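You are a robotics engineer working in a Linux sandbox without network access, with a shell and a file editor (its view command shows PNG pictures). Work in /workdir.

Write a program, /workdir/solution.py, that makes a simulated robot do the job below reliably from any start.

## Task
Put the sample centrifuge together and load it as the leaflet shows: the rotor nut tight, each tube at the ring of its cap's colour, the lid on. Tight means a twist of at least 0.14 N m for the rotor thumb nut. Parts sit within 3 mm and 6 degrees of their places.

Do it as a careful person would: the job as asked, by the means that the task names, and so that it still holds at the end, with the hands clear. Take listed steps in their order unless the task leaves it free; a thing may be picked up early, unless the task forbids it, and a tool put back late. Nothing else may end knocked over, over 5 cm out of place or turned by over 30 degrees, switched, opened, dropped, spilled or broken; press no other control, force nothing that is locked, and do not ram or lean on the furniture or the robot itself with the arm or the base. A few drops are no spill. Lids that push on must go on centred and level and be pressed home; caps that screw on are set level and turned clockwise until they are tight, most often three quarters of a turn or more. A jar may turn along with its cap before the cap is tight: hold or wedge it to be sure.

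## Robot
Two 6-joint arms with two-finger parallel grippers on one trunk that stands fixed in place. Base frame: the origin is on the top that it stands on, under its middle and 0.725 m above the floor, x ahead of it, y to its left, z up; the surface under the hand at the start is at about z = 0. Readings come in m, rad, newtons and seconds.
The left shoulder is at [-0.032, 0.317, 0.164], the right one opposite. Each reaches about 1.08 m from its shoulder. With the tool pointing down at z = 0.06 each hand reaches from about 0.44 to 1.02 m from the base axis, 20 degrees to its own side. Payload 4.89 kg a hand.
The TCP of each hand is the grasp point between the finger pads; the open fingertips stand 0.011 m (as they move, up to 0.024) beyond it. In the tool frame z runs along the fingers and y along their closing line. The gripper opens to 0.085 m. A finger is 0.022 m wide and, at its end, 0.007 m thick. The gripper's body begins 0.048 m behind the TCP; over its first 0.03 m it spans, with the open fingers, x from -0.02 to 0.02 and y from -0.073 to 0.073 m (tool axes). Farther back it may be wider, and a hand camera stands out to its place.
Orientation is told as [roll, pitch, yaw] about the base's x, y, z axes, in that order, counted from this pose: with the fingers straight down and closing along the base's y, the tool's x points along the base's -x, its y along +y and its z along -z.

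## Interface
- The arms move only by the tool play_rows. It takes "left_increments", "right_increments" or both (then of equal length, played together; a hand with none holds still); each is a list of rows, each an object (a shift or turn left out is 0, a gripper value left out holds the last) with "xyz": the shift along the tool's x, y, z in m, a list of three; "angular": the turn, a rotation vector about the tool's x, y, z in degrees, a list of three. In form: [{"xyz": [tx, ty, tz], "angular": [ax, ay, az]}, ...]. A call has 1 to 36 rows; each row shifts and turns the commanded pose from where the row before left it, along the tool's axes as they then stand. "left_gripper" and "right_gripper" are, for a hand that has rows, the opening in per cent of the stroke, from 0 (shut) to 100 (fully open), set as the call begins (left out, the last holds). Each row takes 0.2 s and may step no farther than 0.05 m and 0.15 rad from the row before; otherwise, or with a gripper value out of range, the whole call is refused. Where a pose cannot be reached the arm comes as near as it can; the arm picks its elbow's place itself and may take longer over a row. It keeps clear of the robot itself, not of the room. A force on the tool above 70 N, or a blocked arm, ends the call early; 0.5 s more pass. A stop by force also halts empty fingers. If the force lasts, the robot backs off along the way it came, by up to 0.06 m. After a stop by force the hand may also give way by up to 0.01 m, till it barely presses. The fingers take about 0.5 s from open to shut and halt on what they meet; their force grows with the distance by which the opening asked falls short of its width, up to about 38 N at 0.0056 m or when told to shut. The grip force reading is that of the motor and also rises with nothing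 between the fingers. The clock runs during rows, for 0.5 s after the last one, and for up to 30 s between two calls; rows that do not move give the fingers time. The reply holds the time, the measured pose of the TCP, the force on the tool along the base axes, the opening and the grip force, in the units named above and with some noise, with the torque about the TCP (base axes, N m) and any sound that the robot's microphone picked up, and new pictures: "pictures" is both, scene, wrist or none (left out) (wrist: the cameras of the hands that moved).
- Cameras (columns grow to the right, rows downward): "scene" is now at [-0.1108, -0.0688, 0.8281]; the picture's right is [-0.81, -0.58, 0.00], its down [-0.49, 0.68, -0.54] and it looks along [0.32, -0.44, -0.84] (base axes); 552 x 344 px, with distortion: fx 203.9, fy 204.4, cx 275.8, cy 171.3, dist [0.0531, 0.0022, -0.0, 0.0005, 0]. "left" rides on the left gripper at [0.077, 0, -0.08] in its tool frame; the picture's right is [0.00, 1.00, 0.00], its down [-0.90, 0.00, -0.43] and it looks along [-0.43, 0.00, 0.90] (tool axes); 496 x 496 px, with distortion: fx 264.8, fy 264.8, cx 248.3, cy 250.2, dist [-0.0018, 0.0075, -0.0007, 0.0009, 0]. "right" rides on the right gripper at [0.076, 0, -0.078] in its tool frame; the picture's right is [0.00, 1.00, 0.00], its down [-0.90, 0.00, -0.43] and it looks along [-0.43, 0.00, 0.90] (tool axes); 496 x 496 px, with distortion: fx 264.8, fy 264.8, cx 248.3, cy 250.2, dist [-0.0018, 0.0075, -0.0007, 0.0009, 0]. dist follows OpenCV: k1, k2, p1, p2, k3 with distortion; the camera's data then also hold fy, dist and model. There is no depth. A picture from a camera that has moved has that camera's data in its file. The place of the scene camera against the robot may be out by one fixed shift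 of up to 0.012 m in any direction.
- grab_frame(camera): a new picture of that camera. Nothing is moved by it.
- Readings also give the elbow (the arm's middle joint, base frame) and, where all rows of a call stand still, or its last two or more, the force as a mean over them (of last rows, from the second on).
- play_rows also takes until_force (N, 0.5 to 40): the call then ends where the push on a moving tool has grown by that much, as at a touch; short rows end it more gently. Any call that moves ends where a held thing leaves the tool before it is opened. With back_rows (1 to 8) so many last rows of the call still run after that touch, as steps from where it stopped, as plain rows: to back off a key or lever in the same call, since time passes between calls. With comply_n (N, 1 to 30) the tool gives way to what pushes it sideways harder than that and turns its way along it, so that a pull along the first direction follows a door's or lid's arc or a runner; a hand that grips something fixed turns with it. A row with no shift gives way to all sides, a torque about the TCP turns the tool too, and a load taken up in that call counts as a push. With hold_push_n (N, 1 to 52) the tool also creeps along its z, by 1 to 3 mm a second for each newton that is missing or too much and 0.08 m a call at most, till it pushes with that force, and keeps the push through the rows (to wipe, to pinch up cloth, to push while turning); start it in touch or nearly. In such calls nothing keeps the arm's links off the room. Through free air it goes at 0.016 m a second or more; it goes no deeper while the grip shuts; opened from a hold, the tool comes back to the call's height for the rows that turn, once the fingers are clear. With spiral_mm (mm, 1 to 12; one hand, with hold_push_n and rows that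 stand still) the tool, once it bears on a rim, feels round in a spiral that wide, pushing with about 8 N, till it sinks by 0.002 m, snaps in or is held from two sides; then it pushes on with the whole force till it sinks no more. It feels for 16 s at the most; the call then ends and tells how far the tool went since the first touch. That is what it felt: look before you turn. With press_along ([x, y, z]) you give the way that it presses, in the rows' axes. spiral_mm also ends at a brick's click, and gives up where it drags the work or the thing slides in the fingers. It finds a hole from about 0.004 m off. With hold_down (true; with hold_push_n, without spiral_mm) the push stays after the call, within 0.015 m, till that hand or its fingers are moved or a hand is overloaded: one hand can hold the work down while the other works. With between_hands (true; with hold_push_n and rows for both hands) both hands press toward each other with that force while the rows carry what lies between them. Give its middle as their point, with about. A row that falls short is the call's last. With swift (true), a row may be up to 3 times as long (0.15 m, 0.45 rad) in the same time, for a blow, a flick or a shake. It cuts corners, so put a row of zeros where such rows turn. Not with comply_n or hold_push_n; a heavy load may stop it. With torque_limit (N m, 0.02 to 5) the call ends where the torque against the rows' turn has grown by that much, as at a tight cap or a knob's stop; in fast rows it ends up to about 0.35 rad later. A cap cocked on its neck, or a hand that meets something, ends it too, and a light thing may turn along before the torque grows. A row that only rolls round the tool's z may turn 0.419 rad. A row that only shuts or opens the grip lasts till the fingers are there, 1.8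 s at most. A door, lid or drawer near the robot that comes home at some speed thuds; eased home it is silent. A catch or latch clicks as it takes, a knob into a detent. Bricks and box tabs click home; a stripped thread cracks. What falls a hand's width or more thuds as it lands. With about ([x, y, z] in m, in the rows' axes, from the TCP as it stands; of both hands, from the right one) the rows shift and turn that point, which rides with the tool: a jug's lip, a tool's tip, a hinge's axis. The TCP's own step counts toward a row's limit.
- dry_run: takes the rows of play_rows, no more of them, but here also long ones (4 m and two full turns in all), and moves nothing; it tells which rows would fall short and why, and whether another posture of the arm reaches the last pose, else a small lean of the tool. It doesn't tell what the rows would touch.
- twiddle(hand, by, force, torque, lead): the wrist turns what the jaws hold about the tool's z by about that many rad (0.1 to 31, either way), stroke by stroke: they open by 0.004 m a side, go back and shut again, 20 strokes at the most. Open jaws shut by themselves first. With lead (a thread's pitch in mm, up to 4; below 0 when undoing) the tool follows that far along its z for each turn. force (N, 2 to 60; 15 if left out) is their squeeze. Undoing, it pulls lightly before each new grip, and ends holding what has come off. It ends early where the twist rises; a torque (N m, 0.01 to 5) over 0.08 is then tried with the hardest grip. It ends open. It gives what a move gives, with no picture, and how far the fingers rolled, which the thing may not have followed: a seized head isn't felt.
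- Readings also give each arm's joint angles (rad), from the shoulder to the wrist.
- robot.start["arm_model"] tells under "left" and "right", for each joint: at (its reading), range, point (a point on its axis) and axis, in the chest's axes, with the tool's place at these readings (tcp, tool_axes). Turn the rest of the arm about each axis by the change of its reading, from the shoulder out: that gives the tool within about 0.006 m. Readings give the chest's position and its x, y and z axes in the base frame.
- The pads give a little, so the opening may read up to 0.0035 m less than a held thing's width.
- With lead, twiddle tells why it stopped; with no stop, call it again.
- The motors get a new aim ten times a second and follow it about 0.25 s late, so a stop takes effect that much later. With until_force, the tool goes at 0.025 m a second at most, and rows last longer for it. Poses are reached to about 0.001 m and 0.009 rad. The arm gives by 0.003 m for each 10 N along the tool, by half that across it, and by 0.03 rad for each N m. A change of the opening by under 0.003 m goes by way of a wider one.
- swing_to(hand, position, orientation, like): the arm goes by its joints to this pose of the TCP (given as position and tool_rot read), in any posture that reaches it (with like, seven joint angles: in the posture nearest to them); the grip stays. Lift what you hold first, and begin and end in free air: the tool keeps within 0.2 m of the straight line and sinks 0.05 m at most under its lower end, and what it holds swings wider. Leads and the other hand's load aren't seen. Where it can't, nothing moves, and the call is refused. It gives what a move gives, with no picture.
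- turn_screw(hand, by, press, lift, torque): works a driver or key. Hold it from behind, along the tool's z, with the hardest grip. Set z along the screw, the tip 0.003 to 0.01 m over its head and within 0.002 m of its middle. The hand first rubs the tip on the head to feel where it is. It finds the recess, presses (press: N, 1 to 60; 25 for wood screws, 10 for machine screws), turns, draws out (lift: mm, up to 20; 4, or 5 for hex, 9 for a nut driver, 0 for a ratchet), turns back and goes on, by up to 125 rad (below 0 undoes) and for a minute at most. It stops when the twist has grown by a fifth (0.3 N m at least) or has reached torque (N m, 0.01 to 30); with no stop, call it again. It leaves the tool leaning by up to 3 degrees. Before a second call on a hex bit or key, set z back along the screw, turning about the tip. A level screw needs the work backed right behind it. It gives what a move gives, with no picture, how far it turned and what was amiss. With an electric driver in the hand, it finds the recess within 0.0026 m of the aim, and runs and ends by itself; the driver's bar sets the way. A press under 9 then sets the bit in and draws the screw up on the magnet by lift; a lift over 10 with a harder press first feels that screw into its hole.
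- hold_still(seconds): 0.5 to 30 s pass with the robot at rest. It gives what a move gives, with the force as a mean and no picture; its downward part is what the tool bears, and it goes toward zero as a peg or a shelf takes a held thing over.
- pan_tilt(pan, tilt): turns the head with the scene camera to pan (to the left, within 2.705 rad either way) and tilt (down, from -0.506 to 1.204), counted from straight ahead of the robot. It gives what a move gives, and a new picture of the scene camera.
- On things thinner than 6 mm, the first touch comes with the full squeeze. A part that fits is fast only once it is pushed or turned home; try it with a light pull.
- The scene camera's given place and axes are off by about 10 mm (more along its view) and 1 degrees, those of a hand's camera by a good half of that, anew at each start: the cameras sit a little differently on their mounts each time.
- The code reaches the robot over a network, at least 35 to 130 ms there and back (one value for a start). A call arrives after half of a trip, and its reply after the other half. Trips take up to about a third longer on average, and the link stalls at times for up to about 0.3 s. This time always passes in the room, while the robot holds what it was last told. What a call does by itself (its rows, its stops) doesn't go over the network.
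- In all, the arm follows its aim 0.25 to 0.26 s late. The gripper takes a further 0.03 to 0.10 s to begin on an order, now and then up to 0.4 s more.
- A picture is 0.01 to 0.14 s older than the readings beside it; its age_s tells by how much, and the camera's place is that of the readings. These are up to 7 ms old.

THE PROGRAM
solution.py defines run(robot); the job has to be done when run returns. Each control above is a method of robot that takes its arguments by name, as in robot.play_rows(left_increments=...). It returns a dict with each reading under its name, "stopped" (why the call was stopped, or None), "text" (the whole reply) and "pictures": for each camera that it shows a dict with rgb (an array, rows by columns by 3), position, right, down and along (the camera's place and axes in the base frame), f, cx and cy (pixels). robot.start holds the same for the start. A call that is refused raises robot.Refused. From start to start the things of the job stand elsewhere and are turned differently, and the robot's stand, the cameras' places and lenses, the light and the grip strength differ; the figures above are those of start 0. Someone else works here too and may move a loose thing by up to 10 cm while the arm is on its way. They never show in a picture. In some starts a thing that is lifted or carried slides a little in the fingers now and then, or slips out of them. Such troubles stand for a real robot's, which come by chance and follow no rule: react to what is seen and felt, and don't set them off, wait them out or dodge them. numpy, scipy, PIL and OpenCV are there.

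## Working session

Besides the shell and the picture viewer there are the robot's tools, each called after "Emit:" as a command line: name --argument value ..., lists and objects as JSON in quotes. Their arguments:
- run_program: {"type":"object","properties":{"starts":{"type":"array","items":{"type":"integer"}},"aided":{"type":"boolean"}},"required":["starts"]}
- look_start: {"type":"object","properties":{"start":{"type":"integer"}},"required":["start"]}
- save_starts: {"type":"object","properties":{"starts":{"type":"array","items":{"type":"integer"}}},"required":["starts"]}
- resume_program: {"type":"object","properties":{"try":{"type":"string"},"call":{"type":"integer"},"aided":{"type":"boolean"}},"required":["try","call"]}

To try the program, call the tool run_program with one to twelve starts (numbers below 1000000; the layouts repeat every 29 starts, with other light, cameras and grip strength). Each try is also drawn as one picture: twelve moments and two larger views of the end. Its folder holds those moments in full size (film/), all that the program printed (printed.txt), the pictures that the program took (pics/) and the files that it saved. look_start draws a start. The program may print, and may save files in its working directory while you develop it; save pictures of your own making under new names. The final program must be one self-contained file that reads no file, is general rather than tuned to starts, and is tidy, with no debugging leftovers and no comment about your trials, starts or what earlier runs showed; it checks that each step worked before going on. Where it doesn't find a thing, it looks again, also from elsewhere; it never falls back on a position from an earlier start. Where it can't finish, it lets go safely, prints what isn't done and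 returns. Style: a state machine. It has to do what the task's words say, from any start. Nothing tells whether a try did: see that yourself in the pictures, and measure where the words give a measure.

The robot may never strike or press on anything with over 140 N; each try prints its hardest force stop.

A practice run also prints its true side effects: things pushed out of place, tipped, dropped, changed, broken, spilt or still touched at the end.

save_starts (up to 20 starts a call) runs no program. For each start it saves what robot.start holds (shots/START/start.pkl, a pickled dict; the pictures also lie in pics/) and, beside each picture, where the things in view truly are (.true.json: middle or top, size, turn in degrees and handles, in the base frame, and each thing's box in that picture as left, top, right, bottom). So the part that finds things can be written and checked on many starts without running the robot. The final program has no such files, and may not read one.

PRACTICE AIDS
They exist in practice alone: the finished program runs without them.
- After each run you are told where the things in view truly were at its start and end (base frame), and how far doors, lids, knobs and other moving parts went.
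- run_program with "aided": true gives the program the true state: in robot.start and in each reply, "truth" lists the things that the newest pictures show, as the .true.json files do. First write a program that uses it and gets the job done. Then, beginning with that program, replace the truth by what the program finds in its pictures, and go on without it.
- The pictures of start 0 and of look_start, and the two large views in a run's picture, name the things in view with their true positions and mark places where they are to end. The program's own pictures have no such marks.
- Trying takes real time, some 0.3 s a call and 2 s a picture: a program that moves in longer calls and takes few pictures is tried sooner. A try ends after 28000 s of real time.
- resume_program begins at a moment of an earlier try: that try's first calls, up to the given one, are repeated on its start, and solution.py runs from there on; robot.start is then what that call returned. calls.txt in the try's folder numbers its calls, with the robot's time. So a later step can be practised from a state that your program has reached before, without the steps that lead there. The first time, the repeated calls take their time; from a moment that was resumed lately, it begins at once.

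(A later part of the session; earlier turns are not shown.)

```bash
cd /workdir; cat src/f_scout.py src/g_plan.py
```

```text
# ---------------------------------------------------------------- searching the bench

LENS_AXIS = np.array([-0.43, 0.0, 0.9026])
LENS_DOWN = np.array([-0.9026, 0.0, -0.43])


def aimed_at(target, distance, yaw, pitch, aside=0.0):
    """The tool pose whose camera has the target in the middle of its picture, or aside of it and a little higher."""
    pose = Pose(np.asarray(target, float), yaw, pitch)
    ray = LENS_AXIS + (0, aside, 0) - 0.6 * abs(aside) * LENS_DOWN
    return pose.shifted(-pose.axes @ (LENS + distance * ray / np.linalg.norm(ray)))


def eye_of(pose):
    return pose.p + pose.axes @ LENS


class Scout:
    """Looks for parts, each time from the camera pose that shows most of what is still unknown."""
    XS, YS = np.arange(-0.06, 0.66, 0.003), np.arange(-1.2, 0.75, 0.003)

    def __init__(self, rig):
        self.rig, self.room = rig, rig.room
        self.hands = list(HANDS)        # those whose cameras can be trusted
        self.views = []
        self.bare = np.zeros((len(self.XS), len(self.YS)), np.float32)
        self.unnoted = []
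        self.cells = grid(np.arange(0.0, 0.61, 0.02), np.arange(-1.2, 0.73, 0.02), 0.02).reshape(-1, 3)
        self.posts = []
        for hand, x, y, yaw in itertools.product(HANDS, (0.12, 0.22, 0.32, 0.42), np.arange(-1.0, 0.65, 0.1),
                                                 np.radians(np.arange(-180, 180, 45))):
            pose = Pose(np.array([x, y, 0.29]), yaw, 0.25)
            if rig.arms[hand].body(pose):
                self.posts.append((hand, pose, self.sight(pose, self.cells)))

    @staticmethod
    def sight(pose, points):
        """How well each point shows from this pose, from 0 to 1, if nothing is in between."""
        local = (points - pose.p) @ pose.axes - LENS
        depth = np.maximum(local @ LENS_AXIS, 1e-3)
        across, down = np.abs(local[:, 1]) / depth, local @ LENS_DOWN / depth
        framed = (across < 0.82) & (down > -0.82) & ((down < 0.08) | (down < 0.5) & (across < 0.24))
        return (framed * np.clip((0.58 - np.linalg.norm(local, axis=1)) / 0.2, 0, 0.8)).astype(np.float32)

    def interest(self, xy, radius):
        """Weights of the bench's cells: 1 round this point, and less farther off."""
        distance = np.linalg.norm(self.cells[:, :2] - xy, axis=1)
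        return np.where(distance < radius, 1.0, 0.2 * (radius / np.maximum(distance, radius)) ** 2)

    def next_view(self, unseen, doubts, views):
        """Take the most telling picture and lower the weights in unseen by what it showed.

        A doubtful thing counts where the pose shows it from another side than the views did.
        """
        rig, room = self.rig, self.room
        unseen[self.cells[:, 1] < room.wall + 0.02] = 0
        tops = np.array([thing.place.at(thing.kind.height * UP) for thing in doubts]).reshape(-1, 3)
        eyes = [np.array([view.eye for view in views if view.shows(top[None])]).reshape(-1, 3) for top in tops]
        tall = [(*thing.xy, 0.05, 0.09) for thing in (room.base, *room.things) if thing and thing.kind.radius > 0.08]

        def gain(pose, sight, screens=NO_BALLS):
            eye = eye_of(pose)
            fresh = [not (np.linalg.norm(earlier - eye, axis=1) < 0.13).any() for earlier in eyes]
            return float(sight @ unseen + 40 * (self.sight(pose, tops) * ~hidden(eye, tops, screens)) @ fresh)

        choices = []
        for hand, pose, sight in sorted(self.posts, key=lambda post: -gain(*post[1:])):
            if len(choices) < 40 and hand in self.hands and rig.gap(hand, pose) > 0.025:
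                screens = rig.screens(hand, pose)
                sight = sight * ~hidden(eye_of(pose), self.cells, np.vstack([screens, *tall]))
                choices.append((gain(pose, sight, screens), hand, pose, sight))
        for _, hand, pose, sight in sorted(choices, key=lambda choice: -choice[0])[:8]:
            try:
                view = rig.look_from(hand, pose, STROKE)
            except NoWay:
                continue
            unseen *= 1 - sight
            return self.note(view)
        raise Trouble("no viewpoint can be reached")

    def search(self, wanted, unseen, limit, views=(), accept=lambda thing: True, finders=(find,)):
        """Take up to limit pictures, till the wanted number of each kind is sure. Returns the best finds."""
        def sighting(view, kind):
            return view, [thing for finder in finders for thing in finder(view, kind)]

        views = [view for view in views if view.hand in self.hands]
        sightings = {kind: [sighting(view, kind) for view in views] for kind in wanted}
        for taken in itertools.count():
            found = [thing for kind, count in wanted.items()
                     for thing in list(filter(accept, fuse(sightings[kind], kind)))[:count]]
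            doubts = [thing for thing in found if not thing.sure]
            if taken == limit or len(found) - len(doubts) == sum(wanted.values()):
                return found
            views.append(self.next_view(unseen, doubts, views))
            for kind in wanted:
                sightings[kind].append(sighting(views[-1], kind))

    def poses_round(self, hand, target, framings, pitches):
        """For each framing (least distance, aside) a pose that shows the target, from sides as unlike as may be."""
        rig, arm, chosen = self.rig, self.rig.arms[hand], []
        rim = target + circle(0.07, 0.0, 6)
        posts = np.vstack([Room.POLE, *(each.column for each in rig.arms.values())])

        def novelty(yaw, pitch):
            return min((math.hypot(wrap(yaw - other.yaw), 2 * (pitch - other.pitch)) for other in chosen), default=1)

        for least, aside in framings:
            choices = []
            for yaw, pitch in itertools.product(np.radians(np.arange(-180, 180, 20)), pitches):
                for farther in (0.0, 0.03, 0.06, 0.1, 0.14):
                    pose = aimed_at(target, least + farther, yaw, pitch, aside)
                    if rig.gap(hand, pose) > 0.022 and not hidden(
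                            eye_of(pose), rim, np.vstack([arm.body(pose).shoulder, posts])).any():
                        choices.append((novelty(yaw, pitch) * (1 - 4 * farther), pose))
                        break
            chosen += [max(choices, key=lambda choice: choice[0])[1]] if choices else []
        return sorted(chosen, key=lambda pose: arm.body(pose).roll)

    def views_round(self, hand, target, framings, pitches):
        views = []
        for pose in self.poses_round(hand, target, framings, pitches):
            try:
                views.append(self.note(self.rig.look_from(hand, pose, STROKE)))
            except NoWay:
                continue
        return views

    def calibrate(self, hand, rotor):
        """Find how the hand's camera sits on its mount, from pictures of the rotor. Returns whether it worked."""
        framings = ((0.2, 0.0), (0.2, 0.0), (0.24, 0.45), (0.24, -0.45), (0.4, 0.4), (0.4, -0.4))
        views = self.views_round(hand, rotor.at(0.008 * UP), framings, (0.55, 0.2, -0.2))
        mount = mount_from(views, rotor)
        if mount is None:
            return False
        self.rig.mounts[hand] = mount
        for view in self.views:
            if view.hand == hand:
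                view.remount(mount)
        return True

    def views_over(self, hand, target, afresh):
        """Pictures of something on the centrifuge: from where the hand is, or afresh from other sides."""
        views = self.views_round(hand, target, [(0.17, 0.0)] * 2, (0.3, 0.0)) if afresh else []
        return views or [self.rig.look(hand, STROKE)]

    def close_views(self, target, distance, pitches):
        """Pictures of a point from two sides, by the hand that is best placed for it."""
        for hand in sorted(self.hands, key=lambda hand: abs(apart(self.rig.arms[hand].foot, target) - 0.55)):
            views = self.views_round(hand, target, [(distance, 0.0)] * 2, pitches)
            if views:
                return views
        raise NoWay("no viewpoint can be reached")

    def spindle(self):
        """The centrifuge's place, its x along the tang, from pictures taken straight over it."""
        guess = self.room.base.place
        views = self.close_views(guess.at(0.11 * UP), 0.19, (0.445,))
        middle = fit(views, BASE, guess, (0.003, 0.003, 0.001, 0, 0, 0), reaches=(7, 4, 2.5)).place.origin
        fits = [fit(views, BASE, Place.upright(middle, middle[2], yaw), (0.001, 0.001, 0.001, 0, 0, 0.1))
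                for yaw in np.radians(np.arange(0, 180, 6))]
        best = max(fits, key=lambda each: each.match)
        if best.match < 0.5:
            raise Trouble("the spindle is not where it seemed to be")
        return best.place

    def confirm(self, thing):
        """The place of a doubtful thing, if close pictures from two sides agree on it."""
        views = self.close_views(thing.place.at(thing.kind.hold * UP), 0.18, (0.445, 0.2, 0.0))
        fits = sorted((remeasured(view, thing) for view in views), key=lambda each: -each.match)
        agreed = apart(fits[0].place.origin, fits[-1].place.origin) < 0.003
        return fits[0].place if agreed and fits[0].match > 0.55 and fits[-1].match > 0.42 else None

    def spot(self, view, thing):
        """Where a close picture shows this thing: at its mapped place, or else at one near it that is not mapped."""
        finds = [each for each in (find_lying if thing.lying else find)(view, thing.kind, thing.xy, 0.13)
                 if each.colour == thing.colour and self.room.vacant(each.xy, thing)]
        near = [each for each in finds if apart(each.xy, thing.xy) < 0.012]
        seen = max((remeasured(view, each) for each in (thing, *near[:1])), key=lambda each: each.match)
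        if seen.match > (0.42 if near else 0.5):
            return seen.place
        moved = (remeasured(view, each) for each in finds if each.score > 0.45)
        return next((seen.place for seen in moved if seen.match > 0.55), None)

    def note(self, view):
        self.views.append(view)
        self.unnoted.append(view)
        return view

    def clearance(self, points):
        """How far round each point the bench is bare, in the picture that shows most of it so.

        The bench is what is plain and grey, and all of a piece over a wide area.
        """
        while self.unnoted:
            view, cells = self.unnoted.pop(), grid(self.XS, self.YS, 0.0)
            if view.hand in self.hands:
                rgb, seen = view.colours(cells)
                plain = seen & (view.roughness(cells) < 0.09) & (chroma(rgb)[1] < 0.3) & (rgb.mean(-1) > 0.25)
                plain &= np.linalg.norm(cells - view.eye, axis=2) < 0.6
                free = 0.003 * distance_transform_edt(np.pad(plain, 1))[1:-1, 1:-1]
                pieces, _ = label(free > 0.005)
                bench = (np.bincount(pieces.ravel()) > 0.012 / 0.003 ** 2)[pieces] & (pieces > 0)
                self.bare = np.maximum(self.bare, free * maximum_filter(bench, 3))
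        rows, columns = (np.searchsorted(axis[:-1], points[..., i]) for i, axis in enumerate((self.XS, self.YS)))
        return self.bare[rows, columns]


# ---------------------------------------------------------------- planning grips

YAWS = np.radians(np.arange(-180, 180, 15))
SLACK = 0.02            # how much wider than the part the fingers open
CARRY_Z = 0.19          # z of a carried part's underside over the centrifuge
STEEP = 1.22            # the largest pitch at which a hand can stand a part down


class Plan(NamedTuple):
    """How to take a part. One that is not direct has to be set down and taken anew."""
    cost: float
    hand: str
    thing: Thing
    pose: Pose
    direct: bool


def girth(thing, yaw):
    """A part's width between the fingers; a lying one can also be taken by its two ends."""
    endwise = thing.lying and abs(heading(yaw) @ thing.place.axes[:, 2]) < 0.5
    return thing.kind.height if endwise else thing.kind.width


def opening_for(thing, yaw):
    return girth(thing, yaw) + (SLACK / 2 if thing.lying else SLACK)


def grip_pose(thing, yaw, pitch):
    """The tool pose with the pads round the part's grip and their corners clear of what is under it.

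    A lying part that the hand could not stand up is taken by its middle.
    """
    kind = thing.kind
    across, _, along = Pose(UP, yaw, pitch).axes.T
    hold = kind.hold if -along @ thing.place.axes[:, 2] > math.cos(STEEP) else kind.height / 2
    tip = thing.place.at(hold * UP) + kind.bite * along
    lean = abs(across[2])
    too_low = max(0.0, max(thing.place.origin[2] + kind.floor, 0.0) + 0.002 - (tip[2] - PAD * lean))
    aside = min(0.007, too_low / lean) if lean > 0.1 else 0.0
    tip += math.copysign(aside, pitch) * across + (too_low - aside * lean) / along[2] * along
    return Pose(tip - TIP * along, yaw, pitch)


def fingertip_z(pose):
    """Height of the lowest corner of the fingers."""
    return pose.p[2] - TIP * math.cos(pose.pitch) - PAD * abs(math.sin(pose.pitch))


def backed_off(pose):
    """The pose from which the hand looks at a part before it comes straight down."""
    return pose.shifted(0.07 * UP)


def lifted(pose, kind):
    return pose.shifted((0.115 if kind is TUBE else 0.07) * UP)


def held_as(thing, pose):
    """The part's place in the frame of a tool that has shut on it."""
    place = thing.place
    if thing.kind is not ROTOR and not thing.lying:
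        place = Place.upright(thing.xy, place.origin[2], pose.yaw)
    held = place.within(pose.frame)
    return held._replace(origin=held.origin - (0, held.at(thing.kind.height / 2 * UP)[1], 0))


def upright_pitch(held):
    """The tool's pitch at which the held part is upright."""
    x, y, z = held.axes[:, 2]
    return math.atan2(x, -z) if abs(y) < 0.5 else math.pi / 2


def steepest(kind):
    """The largest pitch at which a hand can fit a part."""
    return STEEP if kind.lies else 0.5


def put_pose(held, origin, yaw, lean=0.0):
    """The tool pose that has the held part at this point, upright or leaning."""
    pitch = upright_pitch(held)
    pose = Pose(origin, yaw, pitch - math.copysign(lean, pitch))
    return pose.shifted(-pose.axes @ held.origin)


def resting(kind, held):
    """How a held part can be set down: the z of its origin, and its lean."""
    low, high = (-0.5, 0.5) if kind is TUBE else (-0.85, STEEP)
    return kind.lies if kind.lies and not low < upright_pitch(held) < high else (kind.stands, 0.0)


def seat_yaws(kind, held, seat):
    """Tool yaws for a seat, the best first: the slot on the tang, or the fingers along the circle of rings."""
    if kind is ROTOR:
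        return seat.yaw - bearing(put_pose(held, UP, 0.0).axes @ held.axes[:, 0]) + np.array([0, math.pi])
    if kind in (BUCKET, TUBE):
        return seat.yaw + np.add.outer((0, math.pi), (0, -0.35, 0.35)).ravel()
    return YAWS


class Planner:
    """Chooses the hand and the poses for taking a part and for putting it down."""
    PITCHES = ((0.0,), (0.17, -0.17, 0.35, -0.35), (0.09, 0.26, -0.26, 0.44, -0.44, 0.52, -0.52),
               (0.6, -0.6, 0.68, -0.68, 0.76, -0.76, 0.85, 0.95))

    def __init__(self, scout):
        self.scout, self.rig, self.room = scout, scout.rig, scout.room
        self.failures = []          # the grips (hand, pose) that did not work

    def strain(self, hand, pose, gap):
        """The cost of a pose that leaves this gap."""
        arm = self.rig.arms[hand]
        body = arm.body(pose)
        low = body.hand[body.hand[:, 2] - body.hand[:, 3] < 0.052]
        over_clutter = ramp(self.scout.clearance(low[:, :2]).min(initial=1.0), 0.025, 0.0)
        return (2 * ramp(gap, 0.03, 0.0) + 15 * ramp(gap, Rig.SAFE, 0.0) + 0.1 * abs(body.roll) + 4 * over_clutter
                + (5 if pose.pitch > 0 else 7) * abs(pose.pitch) + ramp(arm.azimuth(pose)[1], 0.65, 0.9))

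    def doubt(self, hand, pose):
        """The cost of a grip for being like those that failed."""
        unlike = [math.hypot(wrap(pose.yaw - failed.yaw), 2 * (pose.pitch - failed.pitch))
                  for side, failed in self.failures if side == hand and apart(pose.p, failed.p) < 0.04]
        return sum(1 + 5 * ramp(each, 0.6, 0.0) + 15 * (each < 0.1) for each in unlike)

    def grips(self, hand, thing, pitches):
        """Feasible grip poses, each with its cost."""
        kind = thing.kind
        yaws = wrap(bearing(thing.place.axes[:, 2]) + YAWS[::6]) if thing.lying else YAWS
        for pitch, yaw in itertools.product(pitches, yaws):
            pose, opening = grip_pose(thing, yaw, pitch), opening_for(thing, yaw)
            gap = self.rig.gap(hand, pose, opening, NO_BALLS, [thing], low=True) if opening < STROKE else -1.0
            if gap > 0:
                load = balls_of(kind, held_as(thing, pose))
                gap = min(gap, self.rig.gap(hand, lifted(pose, kind), opening, load, [thing], low=True),
                          self.rig.gap(hand, pose.shifted(0.035 * UP), opening, NO_BALLS, [thing], low=True))
            if gap > 0 and self.rig.can_make_way(hand, [pose, lifted(pose, kind)], opening):
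                cramped = self.rig.gap(hand, pose.shifted(CARRY_Z * UP), kind.width, NO_BALLS) < Rig.SAFE
                pads = pose.p + TIP * pose.axes[:, 2] + np.outer((1, -1), (opening / 2 + 0.004) * pose.axes[:, 1])
                cluttered = ramp(self.scout.clearance(pads).min(), 0.012, 0.0) if pads[0, 2] < 0.03 else 0.0
                yield (self.strain(hand, pose, gap) + (2 + 8 * thing.lying) * cluttered + 1.5 * cramped
                       + self.doubt(hand, pose)), pose

    def puts(self, hand, kind, held, origin, yaws, height, lean=0.0):
        """Feasible poses that put a held part at a point, coming down from this height, each with its cost."""
        load = balls_of(kind, held)
        for yaw in yaws:
            pose = put_pose(held, origin, yaw, lean)
            seated = [self.room.base] if origin[2] > 0.03 else []
            gap = self.rig.gap(hand, pose, kind.width + SLACK, load, seated, low=True)
            if gap > 0:
                over = pose.shifted((height - origin[2]) * UP)
                gap = min(gap, self.rig.gap(hand, over, kind.width + SLACK, load, seated, low=True))
            if gap > 0:
                yield self.strain(hand, pose, gap), pose

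    def fits(self, hand, kind, held, seat):
        """Feasible poses that put a held part on its seat, each with its cost."""
        if abs(upright_pitch(held)) < steepest(kind):
            for cost, pose in self.puts(hand, kind, held, seat.origin, seat_yaws(kind, held, seat), CARRY_Z):
                yield cost + (kind in (BUCKET, TUBE)) * 0.4 * abs(wrap(pose.yaw - seat.yaw)), pose

    def plans(self, thing, seat, pitches):
        """For each hand its cheapest grip that also serves at the seat, and its cheapest one with set-downs."""
        kind = thing.kind
        for hand in self.scout.hands:
            grips = sorted(self.grips(hand, thing, pitches), key=lambda grip: grip[0])
            hopeless = set()
            for cost, pose in grips:
                held = held_as(thing, pose)
                pitch = round(upright_pitch(held), 2)
                if abs(pitch) < steepest(kind) - 0.1 and pitch not in hopeless:
                    fits = [each for each, _ in self.fits(hand, kind, held, seat)]
                    if fits:
                        yield Plan(cost + min(fits), hand, thing, pose, True)
                        break
                    if kind is not ROTOR:
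                        hopeless.add(pitch)
            if grips and (thing.lying or kind is not TUBE):
                yield min((Plan(cost + (16 if resting(kind, held_as(thing, pose))[1] else 7), hand, thing, pose, False)
                           for cost, pose in grips), key=lambda plan: plan.cost)

    def best(self, things, seat):
        """The cheapest plan for one of these things, or None; the hand leans only as far as it has to."""
        plans = []
        for pitches, enough in zip(self.PITCHES, (4, 7, 10, 0)):
            plans += [plan for thing in things for plan in self.plans(thing, seat, pitches)]
            if any(plan.cost < enough for plan in plans):
                break
        return min(plans, key=lambda plan: plan.cost, default=None)

    def bare_spots(self, near, seat, size):
        """Points of bare bench with this much room, the roomy ones on the way to the seat first."""
        spots = self.scout.cells * (1, 1, 0)
        spare = self.scout.clearance(spots) - size
        costs = (np.linalg.norm(spots - near, axis=1) + np.linalg.norm(spots - seat.origin, axis=1)
                 - 10 * np.minimum(spare, 0.04))
        chosen = []
        for index in np.argsort(costs):
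            if spare[index] > 0.012 and all(apart(spots[index], other) > 0.03 for other in chosen):
                chosen.append(spots[index])
        return chosen

    def set_downs(self, hand, kind, held, seat):
        """Poses that put a held part where it can be taken better: on bare bench, an upright tube in the rack."""
        room, (z, lean) = self.room, resting(kind, held)
        racked = kind is TUBE and not lean
        spots = (list(filter(room.vacant, room.holes[::-1])) if racked
                 else self.bare_spots(self.rig.pose(hand).p, seat, kind.radius))
        for spot in spots:
            puts = sorted(self.puts(hand, kind, held, point(spot, z), YAWS[::2], 0.08, lean), key=lambda put: put[0])
            for cost, pose in puts[:None if lean else 1]:
                thing = Thing(kind, held.carried_by(pose.frame), 1.0)
                balls = balls_of(kind, thing.place)
                if racked or (cost < 5 + 7 * abs(pose.pitch) and room.thing_gap(balls) > 0.02
                              and (self.scout.clearance(balls) - balls[:, 3]).min() > 0.008
                              and any(plan.cost < (14 if lean else 4)
                                      for plan in self.plans(thing, seat, (-0.44, 0.85) if lean else (0.0,)))):
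                    yield pose
```

```bash
cd /workdir; cat src/h_job.py
```

```text
# ---------------------------------------------------------------- the job

class State(Enum):
    LOCATE = auto()
    CALIBRATE = auto()
    MEASURE = auto()
    SURVEY = auto()
    CHOOSE = auto()
    SEARCH = auto()
    INSPECT = auto()
    APPROACH = auto()
    GRIP = auto()
    SET_DOWN = auto()
    CARRY = auto()
    FIT = auto()
    TIGHTEN = auto()
    CHECK = auto()
    RECOVER = auto()
    FINISH = auto()
    END = auto()


class Step(NamedTuple):
    kind: Kind
    ring: int = 0

    def __str__(self):
        return f"{self.kind.name} {self.ring + 1}" if self.kind.count > 1 else self.kind.name


class Job:
    """The state machine. Each state is a method that returns the next state or raises Trouble."""
    PATIENCE = 12       # how often a state may come up within one step; choosing and approaching, thrice that
    TWIST = 0.3         # N m for the nut, which needs 0.14

    def __init__(self, robot):
        self.room = Room()
        self.rig = Rig(robot, self.room)
        self.scout = Scout(self.rig)
        self.planner = Planner(self.scout)
        self.steps = [Step(kind, ring) for kind in KINDS[1:] for ring in range(kind.count)]
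        self.visits = Counter()
        self.unseen = None
        self.calibrated = []
        self.rotor = None           # the rotor's place on the spindle
        self.ring_colours = []
        self.plan = None
        self.hand = None
        self.held = None            # the held part's place in the tool frame
        self.goal = None
        self.misplaced = 0          # how many of the best set-downs to pass over, as they failed
        self.tight = False          # whether the nut has taken the twist
        self.losses = {kind: [] for kind in KINDS}      # where parts went missing
        self.phantoms = []          # where this step's part seemed to be, but was not
        self.failed = None          # the state in which the last trouble came up

    def run(self):
        state = State.LOCATE
        while state is not State.END:
            self.visits[state] += 1
            if self.visits[state] > self.PATIENCE * (3 if state in (State.CHOOSE, State.APPROACH) else 1):
                state = State.FINISH
            try:
                state = getattr(self, state.name.lower())()
            except Exception as trouble:
                print(f"{state.name.lower()}: {trouble}")
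                self.failed, state = state, State.END if state is State.FINISH else State.RECOVER
        print("Not done: " + ", ".join(map(str, self.steps)) if self.steps else "Done: the centrifuge is loaded and shut.")

    @property
    def kind(self):
        return self.steps[0].kind

    @property
    def colour(self):
        return self.ring_colours[self.steps[0].ring] if self.kind is TUBE else ""

    def seat(self):
        """Where the present step's part belongs."""
        kind, ring = self.steps[0]
        if kind is ROTOR:
            return Place.upright(self.room.base.xy, kind.sits, self.room.base.place.yaw)
        if kind in (BUCKET, TUBE):
            return Place.upright(self.rotor.at(ring_middles()[ring]), kind.sits, self.rotor.yaw + RING_ANGLES[ring])
        return Place.upright(self.rotor.origin, kind.sits)

    def on_bench(self, thing):
        room = self.room
        return apart(thing.xy, room.base.xy) > 0.09 and thing.xy[0] < room.back - 0.1 and thing.xy[1] > room.wall

    def holds(self):
        slimmest = min([self.kind.width, *(2 * radius for radius, _, _ in self.kind.flanks)])
        return slimmest - 0.005 < self.rig.width(self.hand) < girth(self.plan.thing, self.plan.pose.yaw) + 0.005

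    def take_up(self, held):
        self.held = held
        self.rig.loads[self.hand] = NO_BALLS if held is None else balls_of(self.kind, held)

    def let_go(self, slack=SLACK):
        self.rig.play(self.hand, [], girth(self.plan.thing, self.plan.pose.yaw) + slack, rest=3)
        self.take_up(None)

    # getting to know the bench

    def locate(self):
        """Find the rotor and the centrifuge roughly, with the cameras as they are given."""
        room, scout, start = self.room, self.scout, self.rig.robot.start
        if self.unseen is None:
            scene = start["pictures"]["scene"]
            walls = side_wall([self.rig.view_of("right", start)]), side_wall([View(scene, camera_of(scene))])
            room.wall = walls[0] or (walls[1] or room.wall) + 0.03
        self.unseen = np.where(scout.cells[:, 1] < room.wall + 1.1, 1.0, 0.1)
        found = {thing.kind: thing for thing in scout.search({BASE: 1, ROTOR: 1}, self.unseen, 10)}
        if len(found) < 2:
            raise Trouble("the centrifuge and its rotor were not both found")
        room.base, room.things = found[BASE], [found[ROTOR]]
        room.clutter, room.back = 0.11, room.base.xy[0] + 0.38
        return State.CALIBRATE

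    def calibrate(self):
        """Calibrate both hand cameras; after three rounds one has to do."""
        for hand in HANDS:
            if hand not in self.calibrated and self.scout.calibrate(hand, self.room.things[0].place):
                self.calibrated.append(hand)
        if len(self.calibrated) < (2 if self.visits[State.CALIBRATE] < 3 else 1):
            raise Trouble("the pictures of the rotor do not agree")
        self.scout.hands = self.calibrated
        return State.MEASURE

    def measure(self):
        """Measure the spindle and the turn of its tang."""
        room, scout = self.room, self.scout
        fresh = self.visits[State.MEASURE] > 1 or self.plan is not None
        found = scout.search({BASE: 1}, scout.interest(room.base.xy, 0.15), 5, [] if fresh else scout.views)
        if not found:
            raise Trouble("the centrifuge was not found")
        room.base = found[0]
        room.base.place = scout.spindle()
        room.back = room.base.xy[0] + 0.39
        room.wall = side_wall([view for view in scout.views if view.hand in scout.hands]) or room.base.xy[1] - 0.545
        self.rig.stops = None
        return State.CHOOSE if self.plan else State.SURVEY

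    def survey(self):
        """Map all the parts, as things to take and as things to keep clear of."""
        room, scout = self.room, self.scout
        unseen = np.maximum(self.unseen, 0.15) * scout.interest(room.base.xy, 0.56)
        found = scout.search({kind: kind.count for kind in KINDS[1:]}, unseen, 12, scout.views, self.on_bench)
        room.things = []
        for thing in found:
            room.add(thing)
        room.clutter = 0.045
        self.visits.clear()
        return State.CHOOSE

    # taking a part

    def candidates(self):
        return [thing for thing in self.room.things if (thing.kind, thing.colour) == (self.kind, self.colour)]

    def choose(self):
        """Plan the grip. Things for which there is none are looked at again."""
        things = self.candidates()
        plan = self.planner.best([thing for thing in things if thing.sure], self.seat())
        if plan is None:
            return State.INSPECT if things else State.SEARCH
        self.plan, self.hand = plan, plan.hand
        return State.APPROACH

    def search(self):
        """Look for a missing part, standing or fallen: round where it was last, then all over the bench."""
        room, scout = self.room, self.scout
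        near = self.losses[self.kind][-3:] if self.visits[State.SEARCH] % 3 else []
        unseen = np.max([scout.interest(xy, 0.13) for xy in near] or [scout.interest(room.base.xy, 0.6)], axis=0)
        finders = find, functools.partial(find_lying, clearance=scout.clearance)

        def accept(thing):
            return (thing.colour == self.colour and self.on_bench(thing) and room.vacant(thing.xy)
                    and (thing.sure or all(apart(thing.xy, xy) > 0.01 for xy in self.phantoms)))

        for thing in scout.search({self.kind: 1}, unseen, 5 if near else 10, accept=accept, finders=finders):
            room.add(thing)
        return State.CHOOSE

    def inspect(self):
        """Settle by close pictures whether a doubtful find is the part."""
        thing = min(self.candidates(), key=lambda each: (each.sure, -each.score))
        try:
            place = self.scout.confirm(thing)
        except NoWay:
            place = None
        self.room.remove(thing)
        if place is None:
            self.phantoms.append(thing.xy)
        else:
            self.room.add(Thing(thing.kind, place, 1.0, thing.colour))
        return State.CHOOSE

    def approach(self):
        """Look at the part from just above it. The hand goes in only if the part is where the plan has it."""
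        _, hand, thing, pose, _ = self.plan
        view = self.rig.look_from(hand, backed_off(pose), opening_for(thing, pose.yaw), [pose, lifted(pose, thing.kind)])
        place = self.scout.spot(self.scout.note(view), thing)
        self.room.remove(thing)
        if place is None:
            self.losses[thing.kind].append(thing.xy)
            self.planner.failures.append((hand, pose))
            return State.SEARCH
        moved, thing.place = apart(place.origin, thing.place.origin), place
        self.room.add(thing)
        for _, goal in self.planner.grips(hand, thing, [pose.pitch]) if moved < 0.006 else ():
            if abs(wrap(goal.yaw - pose.yaw)) < 0.12:
                self.goal = goal
                return State.GRIP
        return State.CHOOSE

    def grip(self):
        rig, hand, thing = self.rig, self.hand, self.plan.thing
        lag = (rig.aim[hand].origin - rig.pose(hand).p) * (0.8, 0.8, 0)
        if rig.slide(hand, self.goal.shifted(lag), 0.005, until_force=5, rest=1)["stopped"]:
            rig.slide(hand, backed_off(self.goal))
            raise Trouble(f"the fingers met something on their way to the {thing.kind.name}")
        before = rig.pose(hand)
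        rig.play(hand, [], 0.0, rest=4)
        if not self.holds():
            self.let_go()
            rig.slide(hand, backed_off(self.goal))
            raise Trouble(f"the {thing.kind.name} was not between the fingers")
        self.room.remove(thing)
        if thing.kind is TUBE and not thing.lying:
            self.room.holes.append(thing.xy)
        self.take_up(held_as(thing, before._replace(p=rig.pose(hand).p)))
        if rig.slide(hand, lifted(self.goal, thing.kind), 0.015, rest=1)["stopped"] or not self.holds():
            raise Trouble(f"the {thing.kind.name} did not come up")
        self.visits[State.CARRY] = self.visits[State.FIT] = 0
        return State.CARRY if self.plan.direct else State.SET_DOWN

    def look_at_load(self, poses, height):
        """Take the held part to this height over the first reachable of these poses, and measure how it sits."""
        for pose in poses:
            over = pose.shifted((height - self.held.carried_by(pose.frame).origin[2]) * UP)
            try:
                view = self.rig.look_from(self.hand, over, then=[pose])
            except NoWay:
                continue
            if not self.holds():
                raise Trouble(f"the {self.kind.name} is no longer in the fingers")
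            seen = in_hand(view, self.kind, self.held)
            if seen.match > 0.4:
                self.take_up(seen.place)
            elif height == CARRY_Z:
                raise Trouble(f"the {self.kind.name} does not show as it was taken")
            return pose, view
        raise NoWay(f"no way was found to put the {self.kind.name} down")

    def lower(self, pose, force):
        """Lower the hand till it touches or is just under this pose. Returns how far above the pose it is."""
        reply = self.rig.slide(self.hand, pose.shifted(-0.001 * UP), 0.003, until_force=force, rest=1)
        if not self.holds():
            raise Trouble(f"the {self.kind.name} is no longer in the fingers: {reply['stopped']}")
        return self.rig.pose(self.hand).p[2] - pose.p[2]

    def set_down(self):
        """Put the held part down, at worst where it was, to take it anew with a grip that serves better."""
        kind, planned, thing = self.kind, self.held, self.plan.thing
        poses = self.planner.set_downs(self.hand, kind, planned, self.seat())
        back = put_pose(planned, thing.place.origin, self.plan.pose.yaw, thing.lying and kind.lies[1])
        pose, _ = self.look_at_load(
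            itertools.chain(itertools.islice(poses, self.misplaced, self.misplaced + 8), [back]), 0.08)
        if pose is back:
            self.planner.failures.append((self.hand, self.plan.pose))
        place = planned.carried_by(pose.frame)
        pose = put_pose(self.held, place.origin, pose.yaw, place.axes[2, 2] < 0.5 and kind.lies[1])
        self.misplaced += 3
        if self.rig.gap(self.hand, pose, kind.width + SLACK, low=True) < -0.003:
            raise Trouble(f"the {kind.name} has slid too far to be put down here")
        self.release(pose)
        self.misplaced = 0
        return State.CHOOSE

    def release(self, pose):
        """Lower the held part by touch to about this pose, and leave it there."""
        rig, hand, kind = self.rig, self.hand, self.kind
        rig.slide(hand, pose.shifted(0.05 * UP), 0.015)
        spare = min(0.03, fingertip_z(pose) - 0.001)
        if self.lower(pose.shifted(-spare * UP), 3) - spare > 0.01:
            raise Trouble(f"something is where the {kind.name} was to go")
        thing = Thing(kind, at_rest(kind, self.held.carried_by(rig.frame(hand))), 1.0, self.colour)
        self.let_go()
        self.room.add(thing)
        rig.slide(hand, backed_off(rig.pose(hand)), 0.015)

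    # fitting a part

    def carry(self):
        """Bring the part over its seat, and measure both in one picture."""
        kind = self.kind
        fits = sorted(self.planner.fits(self.hand, kind, self.held, self.seat()), key=lambda each: each[0])
        if not fits or self.visits[State.CARRY] > 3:
            return State.SET_DOWN
        retries = (self.visits[State.CARRY] - 1) % max(len(fits), 1)
        pose, view = self.look_at_load([pose for _, pose in fits[retries:] + fits[:retries]], CARRY_Z)
        if kind not in (ROTOR, LID):
            self.find_rotor(view)
        seat = self.seat()
        yaws = seat_yaws(kind, self.held, seat) if kind is ROTOR else [pose.yaw]
        self.goal = put_pose(self.held, seat.origin, min(yaws, key=lambda yaw: abs(wrap(yaw - pose.yaw))))
        if self.rig.gap(self.hand, self.goal, kind.width, skip=[self.room.base], low=True) < 0.002:
            raise Trouble(f"the {kind.name} sits too far askew in the fingers")
        return State.FIT

    def find_rotor(self, view):
        """Measure the mounted rotor anew; it has some play on the tang, and the centrifuge may have been moved."""
        def measured(guess):
            return max((fit([view], ROTOR, guess.changed(np.array([0, 0, 0, 0, 0, turn])), (0.002, 0.002, 0, 0, 0, 0.03))
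                        for turn in (0.0, 0.05, -0.05)), key=lambda each: each.match)

        seen = measured(self.rotor)
        if seen.match < 0.4:
            moved = [measured(Place.upright(thing.xy, ROTOR.sits, self.rotor.yaw + wrap(thing.place.yaw - self.rotor.yaw, math.pi)))
                     for thing in find(view, ROTOR, self.rotor.origin, 0.13, ROTOR.sits)[:1]]
            if not moved or moved[0].match < 0.6:
                raise Trouble("the rotor does not show where it was")
            seen = moved[0]
        self.rotor = seen.place
        self.room.base.place = self.room.base.place._replace(origin=point(seen.place.origin, 0.0))

    def fit(self):
        """Lower the part onto its seat, feeling for the hole or the tang where it catches."""
        rig, hand, kind, goal = self.rig, self.hand, self.kind, self.goal
        goal = goal.shifted(rig.settle(hand, goal.shifted((kind.enters - kind.sits + 0.004) * UP), self.held.origin))
        if kind is BUCKET:
            goal = goal.shifted(max(0.0, ROTOR_TOP + 0.0025 - fingertip_z(goal)) * UP)
        push = {"press_along": (-UP @ goal.axes).tolist(), "hold_push_n": 9}
        short = self.lower(goal, 7)
        for turn in (0.0, 0.0, 0.06, -0.06) if kind is ROTOR else (0.0,):
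            if short > 0.004:
                if turn:
                    rig.slide(hand, put_pose(self.held, self.seat().origin + (short + 0.003) * UP, goal.yaw + turn), 0.003)
                rig.play(hand, [], rest=5, spiral_mm=3, **push)
                short = self.lower(rig.pose(hand).at_height(goal.p[2]), 7)
        if short > 0.004:
            raise Trouble(f"the {kind.name} stays {1000 * short:.0f} mm above its seat")
        if kind is LID:
            rig.play(hand, [], rest=6, **push)
            rig.slide(hand, rig.pose(hand).at_height(goal.p[2] + short))
        self.let_go(0.012)
        rig.slide(hand, rig.pose(hand).shifted(0.075 * UP), 0.015)
        self.tight = False
        return State.CHECK

    def tighten(self):
        """Spin the nut down with the wrist till it takes the twist."""
        rig = self.rig
        middle = point(self.rotor.origin, NUT_TIGHT + 0.0075 + TIP)
        turns = []
        for hand in self.scout.hands:
            gaps = [rig.gap(hand, Pose(middle, yaw), 0.05, skip=[self.room.base], low=True) for yaw in YAWS]
            turns += [(self.planner.strain(hand, Pose(middle, yaw), gap) + np.mean(np.less(gaps, 0)) * 3, hand, yaw)
                      for yaw, gap in zip(YAWS, gaps) if gap > Rig.SAFE]
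        if not turns:
            raise Trouble("no hand reaches the nut")
        _, self.hand, yaw = min(turns)
        pose = Pose(middle, yaw)
        self.find_rotor(rig.look_from(self.hand, pose.shifted(0.07 * UP), NUT.width + SLACK, [pose]))
        pose = Pose(point(self.rotor.origin, middle[2]), yaw)
        pose = pose.shifted(rig.settle(self.hand, pose.shifted(0.025 * UP)))
        for _ in range(6):
            if rig.slide(self.hand, pose, 0.005, until_force=6)["stopped"]:
                raise Trouble("the fingers met something beside the nut")
            reply = rig.call("twiddle", self.hand, hand=self.hand, by=25, force=15, torque=self.TWIST, lead=1.25)
            if rig.width(self.hand) < NUT.width:
                raise Trouble("the nut is not between the fingers")
            if "twist" in (reply["stopped"] or ""):
                rig.slide(self.hand, rig.pose(self.hand).shifted(0.07 * UP), 0.015)
                self.tight, self.visits[State.CHECK] = True, 0
                return State.CHECK
            pose = Pose(point(rig.pose(self.hand).p, middle[2]), rig.pose(self.hand).yaw)
        raise Trouble("the nut turns without getting tight")

    def check(self):
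        """See in a picture that the part is home."""
        kind, seat = self.kind, self.seat()
        views = self.scout.views_over(self.hand, seat.at(kind.height * UP), self.visits[State.CHECK] > 1)
        if kind is ROTOR:
            home = self.check_rotor(views[0])
        else:
            if kind is not LID:
                self.find_rotor(views[0])
            heights = [kind.sits] if kind is not NUT else [NUT_TIGHT] if self.tight else np.linspace(NUT.sits, NUT_TIGHT, 3)
            home = any(is_home(views, kind, Place.upright(self.seat().origin, z), self.colour) for z in heights)
        if not home:
            self.tight = False
            raise Trouble(f"the {kind.name} does not show in its place")
        if kind is NUT and not self.tight:
            return State.TIGHTEN
        if kind is LID:
            self.room.add(Thing(LID, seat, 1.0))
        self.steps.pop(0)
        self.visits.clear()
        self.phantoms = []
        return State.CHOOSE if self.steps else State.FINISH

    def check_rotor(self, view):
        """Whether the rotor sits level and low on the spindle. Reads the colours of its rings."""
        for thing in find(view, ROTOR, self.room.base.xy, 0.01, ROTOR.sits)[:1]:
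            seen = fit([view], ROTOR, thing.place, (0.002, 0.002, 0.004, 0.03, 0.03, 0.05))
            if seen.match > 0.6 and abs(seen.place.origin[2] - ROTOR.sits) < 0.003:
                self.rotor = Place.upright(seen.place.origin, ROTOR.sits, seen.place.yaw)
                rims = [band(view, self.rotor.at(middle), 0.0145, 0.0165) for middle in ring_middles()]
                shares = [[tinted(rim, colour).mean() for colour in COLOURS] for rim in rims]
                self.ring_colours = [COLOURS[index] for index in linear_sum_assignment(
                    np.repeat(shares, 2, axis=1), maximize=True)[1] // 2]
                return True
        return False

    # trouble and the end

    def rise(self):
        """Lift the working hand straight up, clear of what it was at."""
        rig, hand = self.rig, self.hand
        pose = rig.pose(hand)
        lowest = min([pose.p[2] - TIP, *(placed(rig.loads[hand], pose)[:, 2] - 0.01)])
        for rise in np.arange(CARRY_Z - lowest, 0.0, -0.02):
            if rig.gap(hand, pose.shifted(rise * UP), rig.width(hand)) > Rig.SAFE:
                rig.slide(hand, pose.shifted(rise * UP), 0.015, rest=1)
                break

    def recover(self):
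        """Get clear, see what the fingers hold, and take up the step again from there."""
        self.visits[State.RECOVER] -= 1
        if self.failed in (State.LOCATE, State.CALIBRATE):
            return State.LOCATE
        if self.failed in (State.MEASURE, State.SURVEY) or self.hand is None:
            return self.failed
        if self.failed is State.RECOVER:
            return State.FINISH
        dropped = self.held is not None and not self.holds()
        here = self.rig.pose(self.hand).p[:2]
        if dropped or self.failed is State.CHECK:
            self.losses[self.kind].append(here)
        if dropped:
            self.let_go()
        self.rise()
        if self.held is not None:
            return State.SET_DOWN if self.failed is State.SET_DOWN else State.CARRY
        if dropped:
            return State.CHECK if apart(here, self.seat().origin) < 0.04 else State.SEARCH
        if self.failed is State.TIGHTEN or self.failed is State.CHECK and self.visits[State.CHECK] % 3:
            return State.CHECK
        if self.failed in (State.APPROACH, State.GRIP):
            self.planner.failures.append((self.hand, self.plan.pose))
        return State.SEARCH if self.failed is State.CHECK else State.CHOOSE

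    def finish(self):
        """Put what is still held back where it was taken, and take both hands clear."""
        rig = self.rig
        if self.held is not None:
            rig.travel(self.hand, lifted(self.plan.pose, self.kind))
            self.release(self.plan.pose)
        for hand in HANDS:
            if rig.pose(hand).p[2] < 0.33:
                rig.retire(hand, rig.rests_clear_of(hand, rig.balls(rig.other(hand))))
        return State.END


def run(robot):
    Job(robot).run()
```

```bash
cd /workdir/dev; cat ed.py off.py load.py show.py z1.py snap.py; ls ../runs | tail -12; grep -m2 'stops so far' ../runs/026_start88/log.txt | cut -c1-500; python3 show.py 026_start88 3 229 260 270
```

```text
def sub(f,a,b,n=1):
    f='/workdir/src/'+f+'.py' if '/' not in f else f
    s=open(f).read(); assert a in s,(f,a); open(f,'w').write(s.replace(a,b) if n==0 else s.replace(a,b,n))
def between(f,a,b,new):
    f='/workdir/src/'+f+'.py' if '/' not in f else f
    s=open(f).read(); i=s.index(a); j=len(s) if b is None else s.index(b,i); open(f,'w').write(s[:i]+new+s[j:])
# offline job from a snapshot
from load import *
import time
exec(open('/workdir/dev/log.py').read())
from t41 import bare_from
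class Fake:
    Refused=KeyError
def offline(run,call,rebare=True):
    snaps,bare,am=pickle.load(open(f'/workdir/runs/{run}/snaps.pkl','rb'))
    S=dict(snaps[call],bare=bare,arm_model=am); r=Fake()
    r.start={'left_position':[0.3,0.6,0.5],'left_tool_rot':[0,0,0.6],'right_position':[0.35,-0.6,0.36],'right_tool_rot':[0,0,-0.6],'left_width':.085,'right_width':.085,'left_joint angles':[0]*7,'right_joint angles':[0]*7}
    job=restored(r,S)
    if rebare:
        vs=tried(run)
        for v in vs: v.remount(S['mounts'][v.hand])
        job.scout.bare=bare_from([v for v in vs if v.m['n']<=call and v.m['state'] in('locate','calibrate','measure','survey','search','approach')]).bare
    return job
def show(p): return p and (round(p.cost,1),p.hand,p.thing.xy.round(3).tolist(),round(float(p.pose.yaw),2),p.pose.pitch,p.direct)
import pickle,glob,sys,os
for f in sorted(glob.glob('/workdir/src/[a-z]*_*.py')): exec(compile(open(f).read(),f,'exec'))
sys.path.insert(0,'/workdir')
from montage import montage
np.set_printoptions(precision=4,suppress=True,linewidth=160)
def surveys():
    for f in sorted(glob.glob('/workdir/runs/00[89]_start*/log.pkl'),key=lambda f:int(f.split('start')[1].split('/')[0])):
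        log,T,wall=pickle.load(open(f,'rb'))
        yield int(f.split('start')[1].split('/')[0]),[(h,View(p,camera_of(p),tool=Place(*tool),opening=op)) for h,p,tool,op,tr in log],T,wall
def bgr(v): return np.clip((v.rgb if hasattr(v,'rgb') else v)[...,::-1]*128,0,255).astype(np.uint8)
def tried(run):
    d=glob.glob(f'/workdir/runs/{run}')[0]; out=[]; lens={}
    files=sorted((f for f in glob.glob(d+'/pics/*.png') if not os.path.basename(f).startswith('000') and 'scene' not in f),key=lambda f:int(os.path.basename(f).split('_')[0]))
    ms=[m for m in pickle.load(open(d+'/views.pkl','rb')) if m['n']]
    import json
    pos=[np.array(json.load(open(f[:-4]+'.json'))['position']) for f in files]; k=-1
    for m in ms:
        k=next(j for j in range(k+1,len(files)) if np.abs(pos[j]-m['picture']['position']).max()<3e-4); f=files[k]
        tool=Place(*m['tool'])
        if 'given' not in m: lens.setdefault(m['hand'],camera_of(m['picture']).within(tool))
        v=View(dict(m['picture'],rgb=cv2.imread(f)[...,::-1]),Place(*m['given']) if 'given' in m else lens[m['hand']].carried_by(tool),m['mount'],tool,m['opening'],m['hand'],m['screens']); v.m=m; v.file=f; out.append(v)
    if lens:
        mf=d+'/mounts.pkl'
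        if not os.path.exists(mf):
            ms={}
            for h in HANDS:
                c=[v for v in out if v.hand==h and v.m['state']=='calibrate'][-6:]
                t=[t for v in c for t in v.m['truth'] if t['name']=='rotor'][0]
                ms[h]=mount_from(c,Place.upright(t['centre'],0))
            pickle.dump(ms,open(mf,'wb'))
        ms=pickle.load(open(mf,'rb'))
        for v in out: v.remount(ms[v.hand])
    return out
def draw(v,kind,place,im=None,col=(0,255,0),scale=1):
    im=cv2.resize(bgr(v),None,fx=scale,fy=scale,interpolation=cv2.INTER_CUBIC) if im is None else im
    pts,_=outline(kind,(v.eye-place.origin)@place.axes)
    for u in v.project(place.at(pts)): cv2.circle(im,tuple(np.rint((u+.5)*scale-.5).astype(int).tolist()),0 if scale<2 else 1,col,-1)
    return im
from load import *
run=sys.argv[1]; ns=[int(a) for a in sys.argv[3:]]; cols=int(sys.argv[2])
vs={v.m['n']:v for v in tried(run)}
ims=[]
for n in ns:
    im=bgr(vs[n]).copy(); cv2.putText(im,f"{n} {vs[n].m['state']} {vs[n].m['step']}",(5,20),0,0.6,(0,255,255),2); ims.append(im)
while len(ims)%cols: ims.append(np.zeros_like(ims[0]))
cv2.imwrite('/workdir/m.png',np.vstack([np.hstack(ims[i:i+cols]) for i in range(0,len(ims),cols)]))
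from load import *
def crop(v,kind,place,half,scale,overlay=True):
    c=v.project(place.at(kind.height/2*UP)); 
    im=draw(v,kind,place,scale=scale) if overlay else cv2.resize(bgr(v),None,fx=scale,fy=scale,interpolation=cv2.INTER_CUBIC)
    im=cv2.copyMakeBorder(im,500,500,500,500,0); x,y=(c*scale+500).astype(int); h=half*scale
    return im[y-h:y+h,x-h:x+h]
if __name__=='__main__':
    rows=[[],[]]
    for run in ('020_start9','021_start2','021_start3','021_start23'):
        vs=tried(run)
        a=[v for v in vs if v.m['state']=='approach' and v.m['step']=='nut'][-1]
        c=[v for v in vs if v.m['state']=='carry' and v.m['step']=='nut'][0]
        rows[0].append(crop(a,NUT,Place(*a.m['thing']),45,4,False))
        rows[1].append(crop(c,NUT,Place(*c.m['held']).carried_by(Place(*c.tool)),60,3))
    cv2.imwrite('/workdir/m.png',np.vstack([np.hstack(r) for r in rows]))
# usage: snap.py RUN CALL  -> dev/snap_.py
import sys,pickle,zlib,base64
snaps,bare,am=pickle.load(open(f'/workdir/runs/{sys.argv[1]}/snaps.pkl','rb'))
S=dict(snaps[int(sys.argv[2])],bare=bare,arm_model=am); print(S['state'],S['steps'][:1])
if len(sys.argv)>3: S['state']=sys.argv[3]
open('/workdir/dev/snap_.py','w').write("\nimport zlib, base64\nSNAP = pickle.loads(zlib.decompress(base64.b64decode(%r)))\n"%base64.b64encode(zlib.compress(pickle.dumps(S))).decode())
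025_start62
025_start63
025_start69
025_start70
026_start71
026_start72
026_start73
026_start74
026_start75
026_start76
026_start88
026_start91
    #90 r 4 {'right_gripper': 0.0} p[ 0.2772 -0.239   0.0227] r[0.002 0.002 0.265] w0.0372 F[-0.7, -0.2, -0.2] e[-0.5  0.6 -2.8] stops so far: 1, the hardest at 70 N | stopped in row 1 (right hand): the force on the tool passed its limit at 70 N (the readings are from after the stop); the commanded pose is now the measured one
    #91 r 3 {'right_gripper': 60.588235294117645} p[ 0.2772 -0.239   0.0226] r[0.002 0.002 0.265] w0.051 F[0.2, 0.4, 0.0] e[ 0.   0.  -0.1] stops so far: 1, the hardest at 70 N
```

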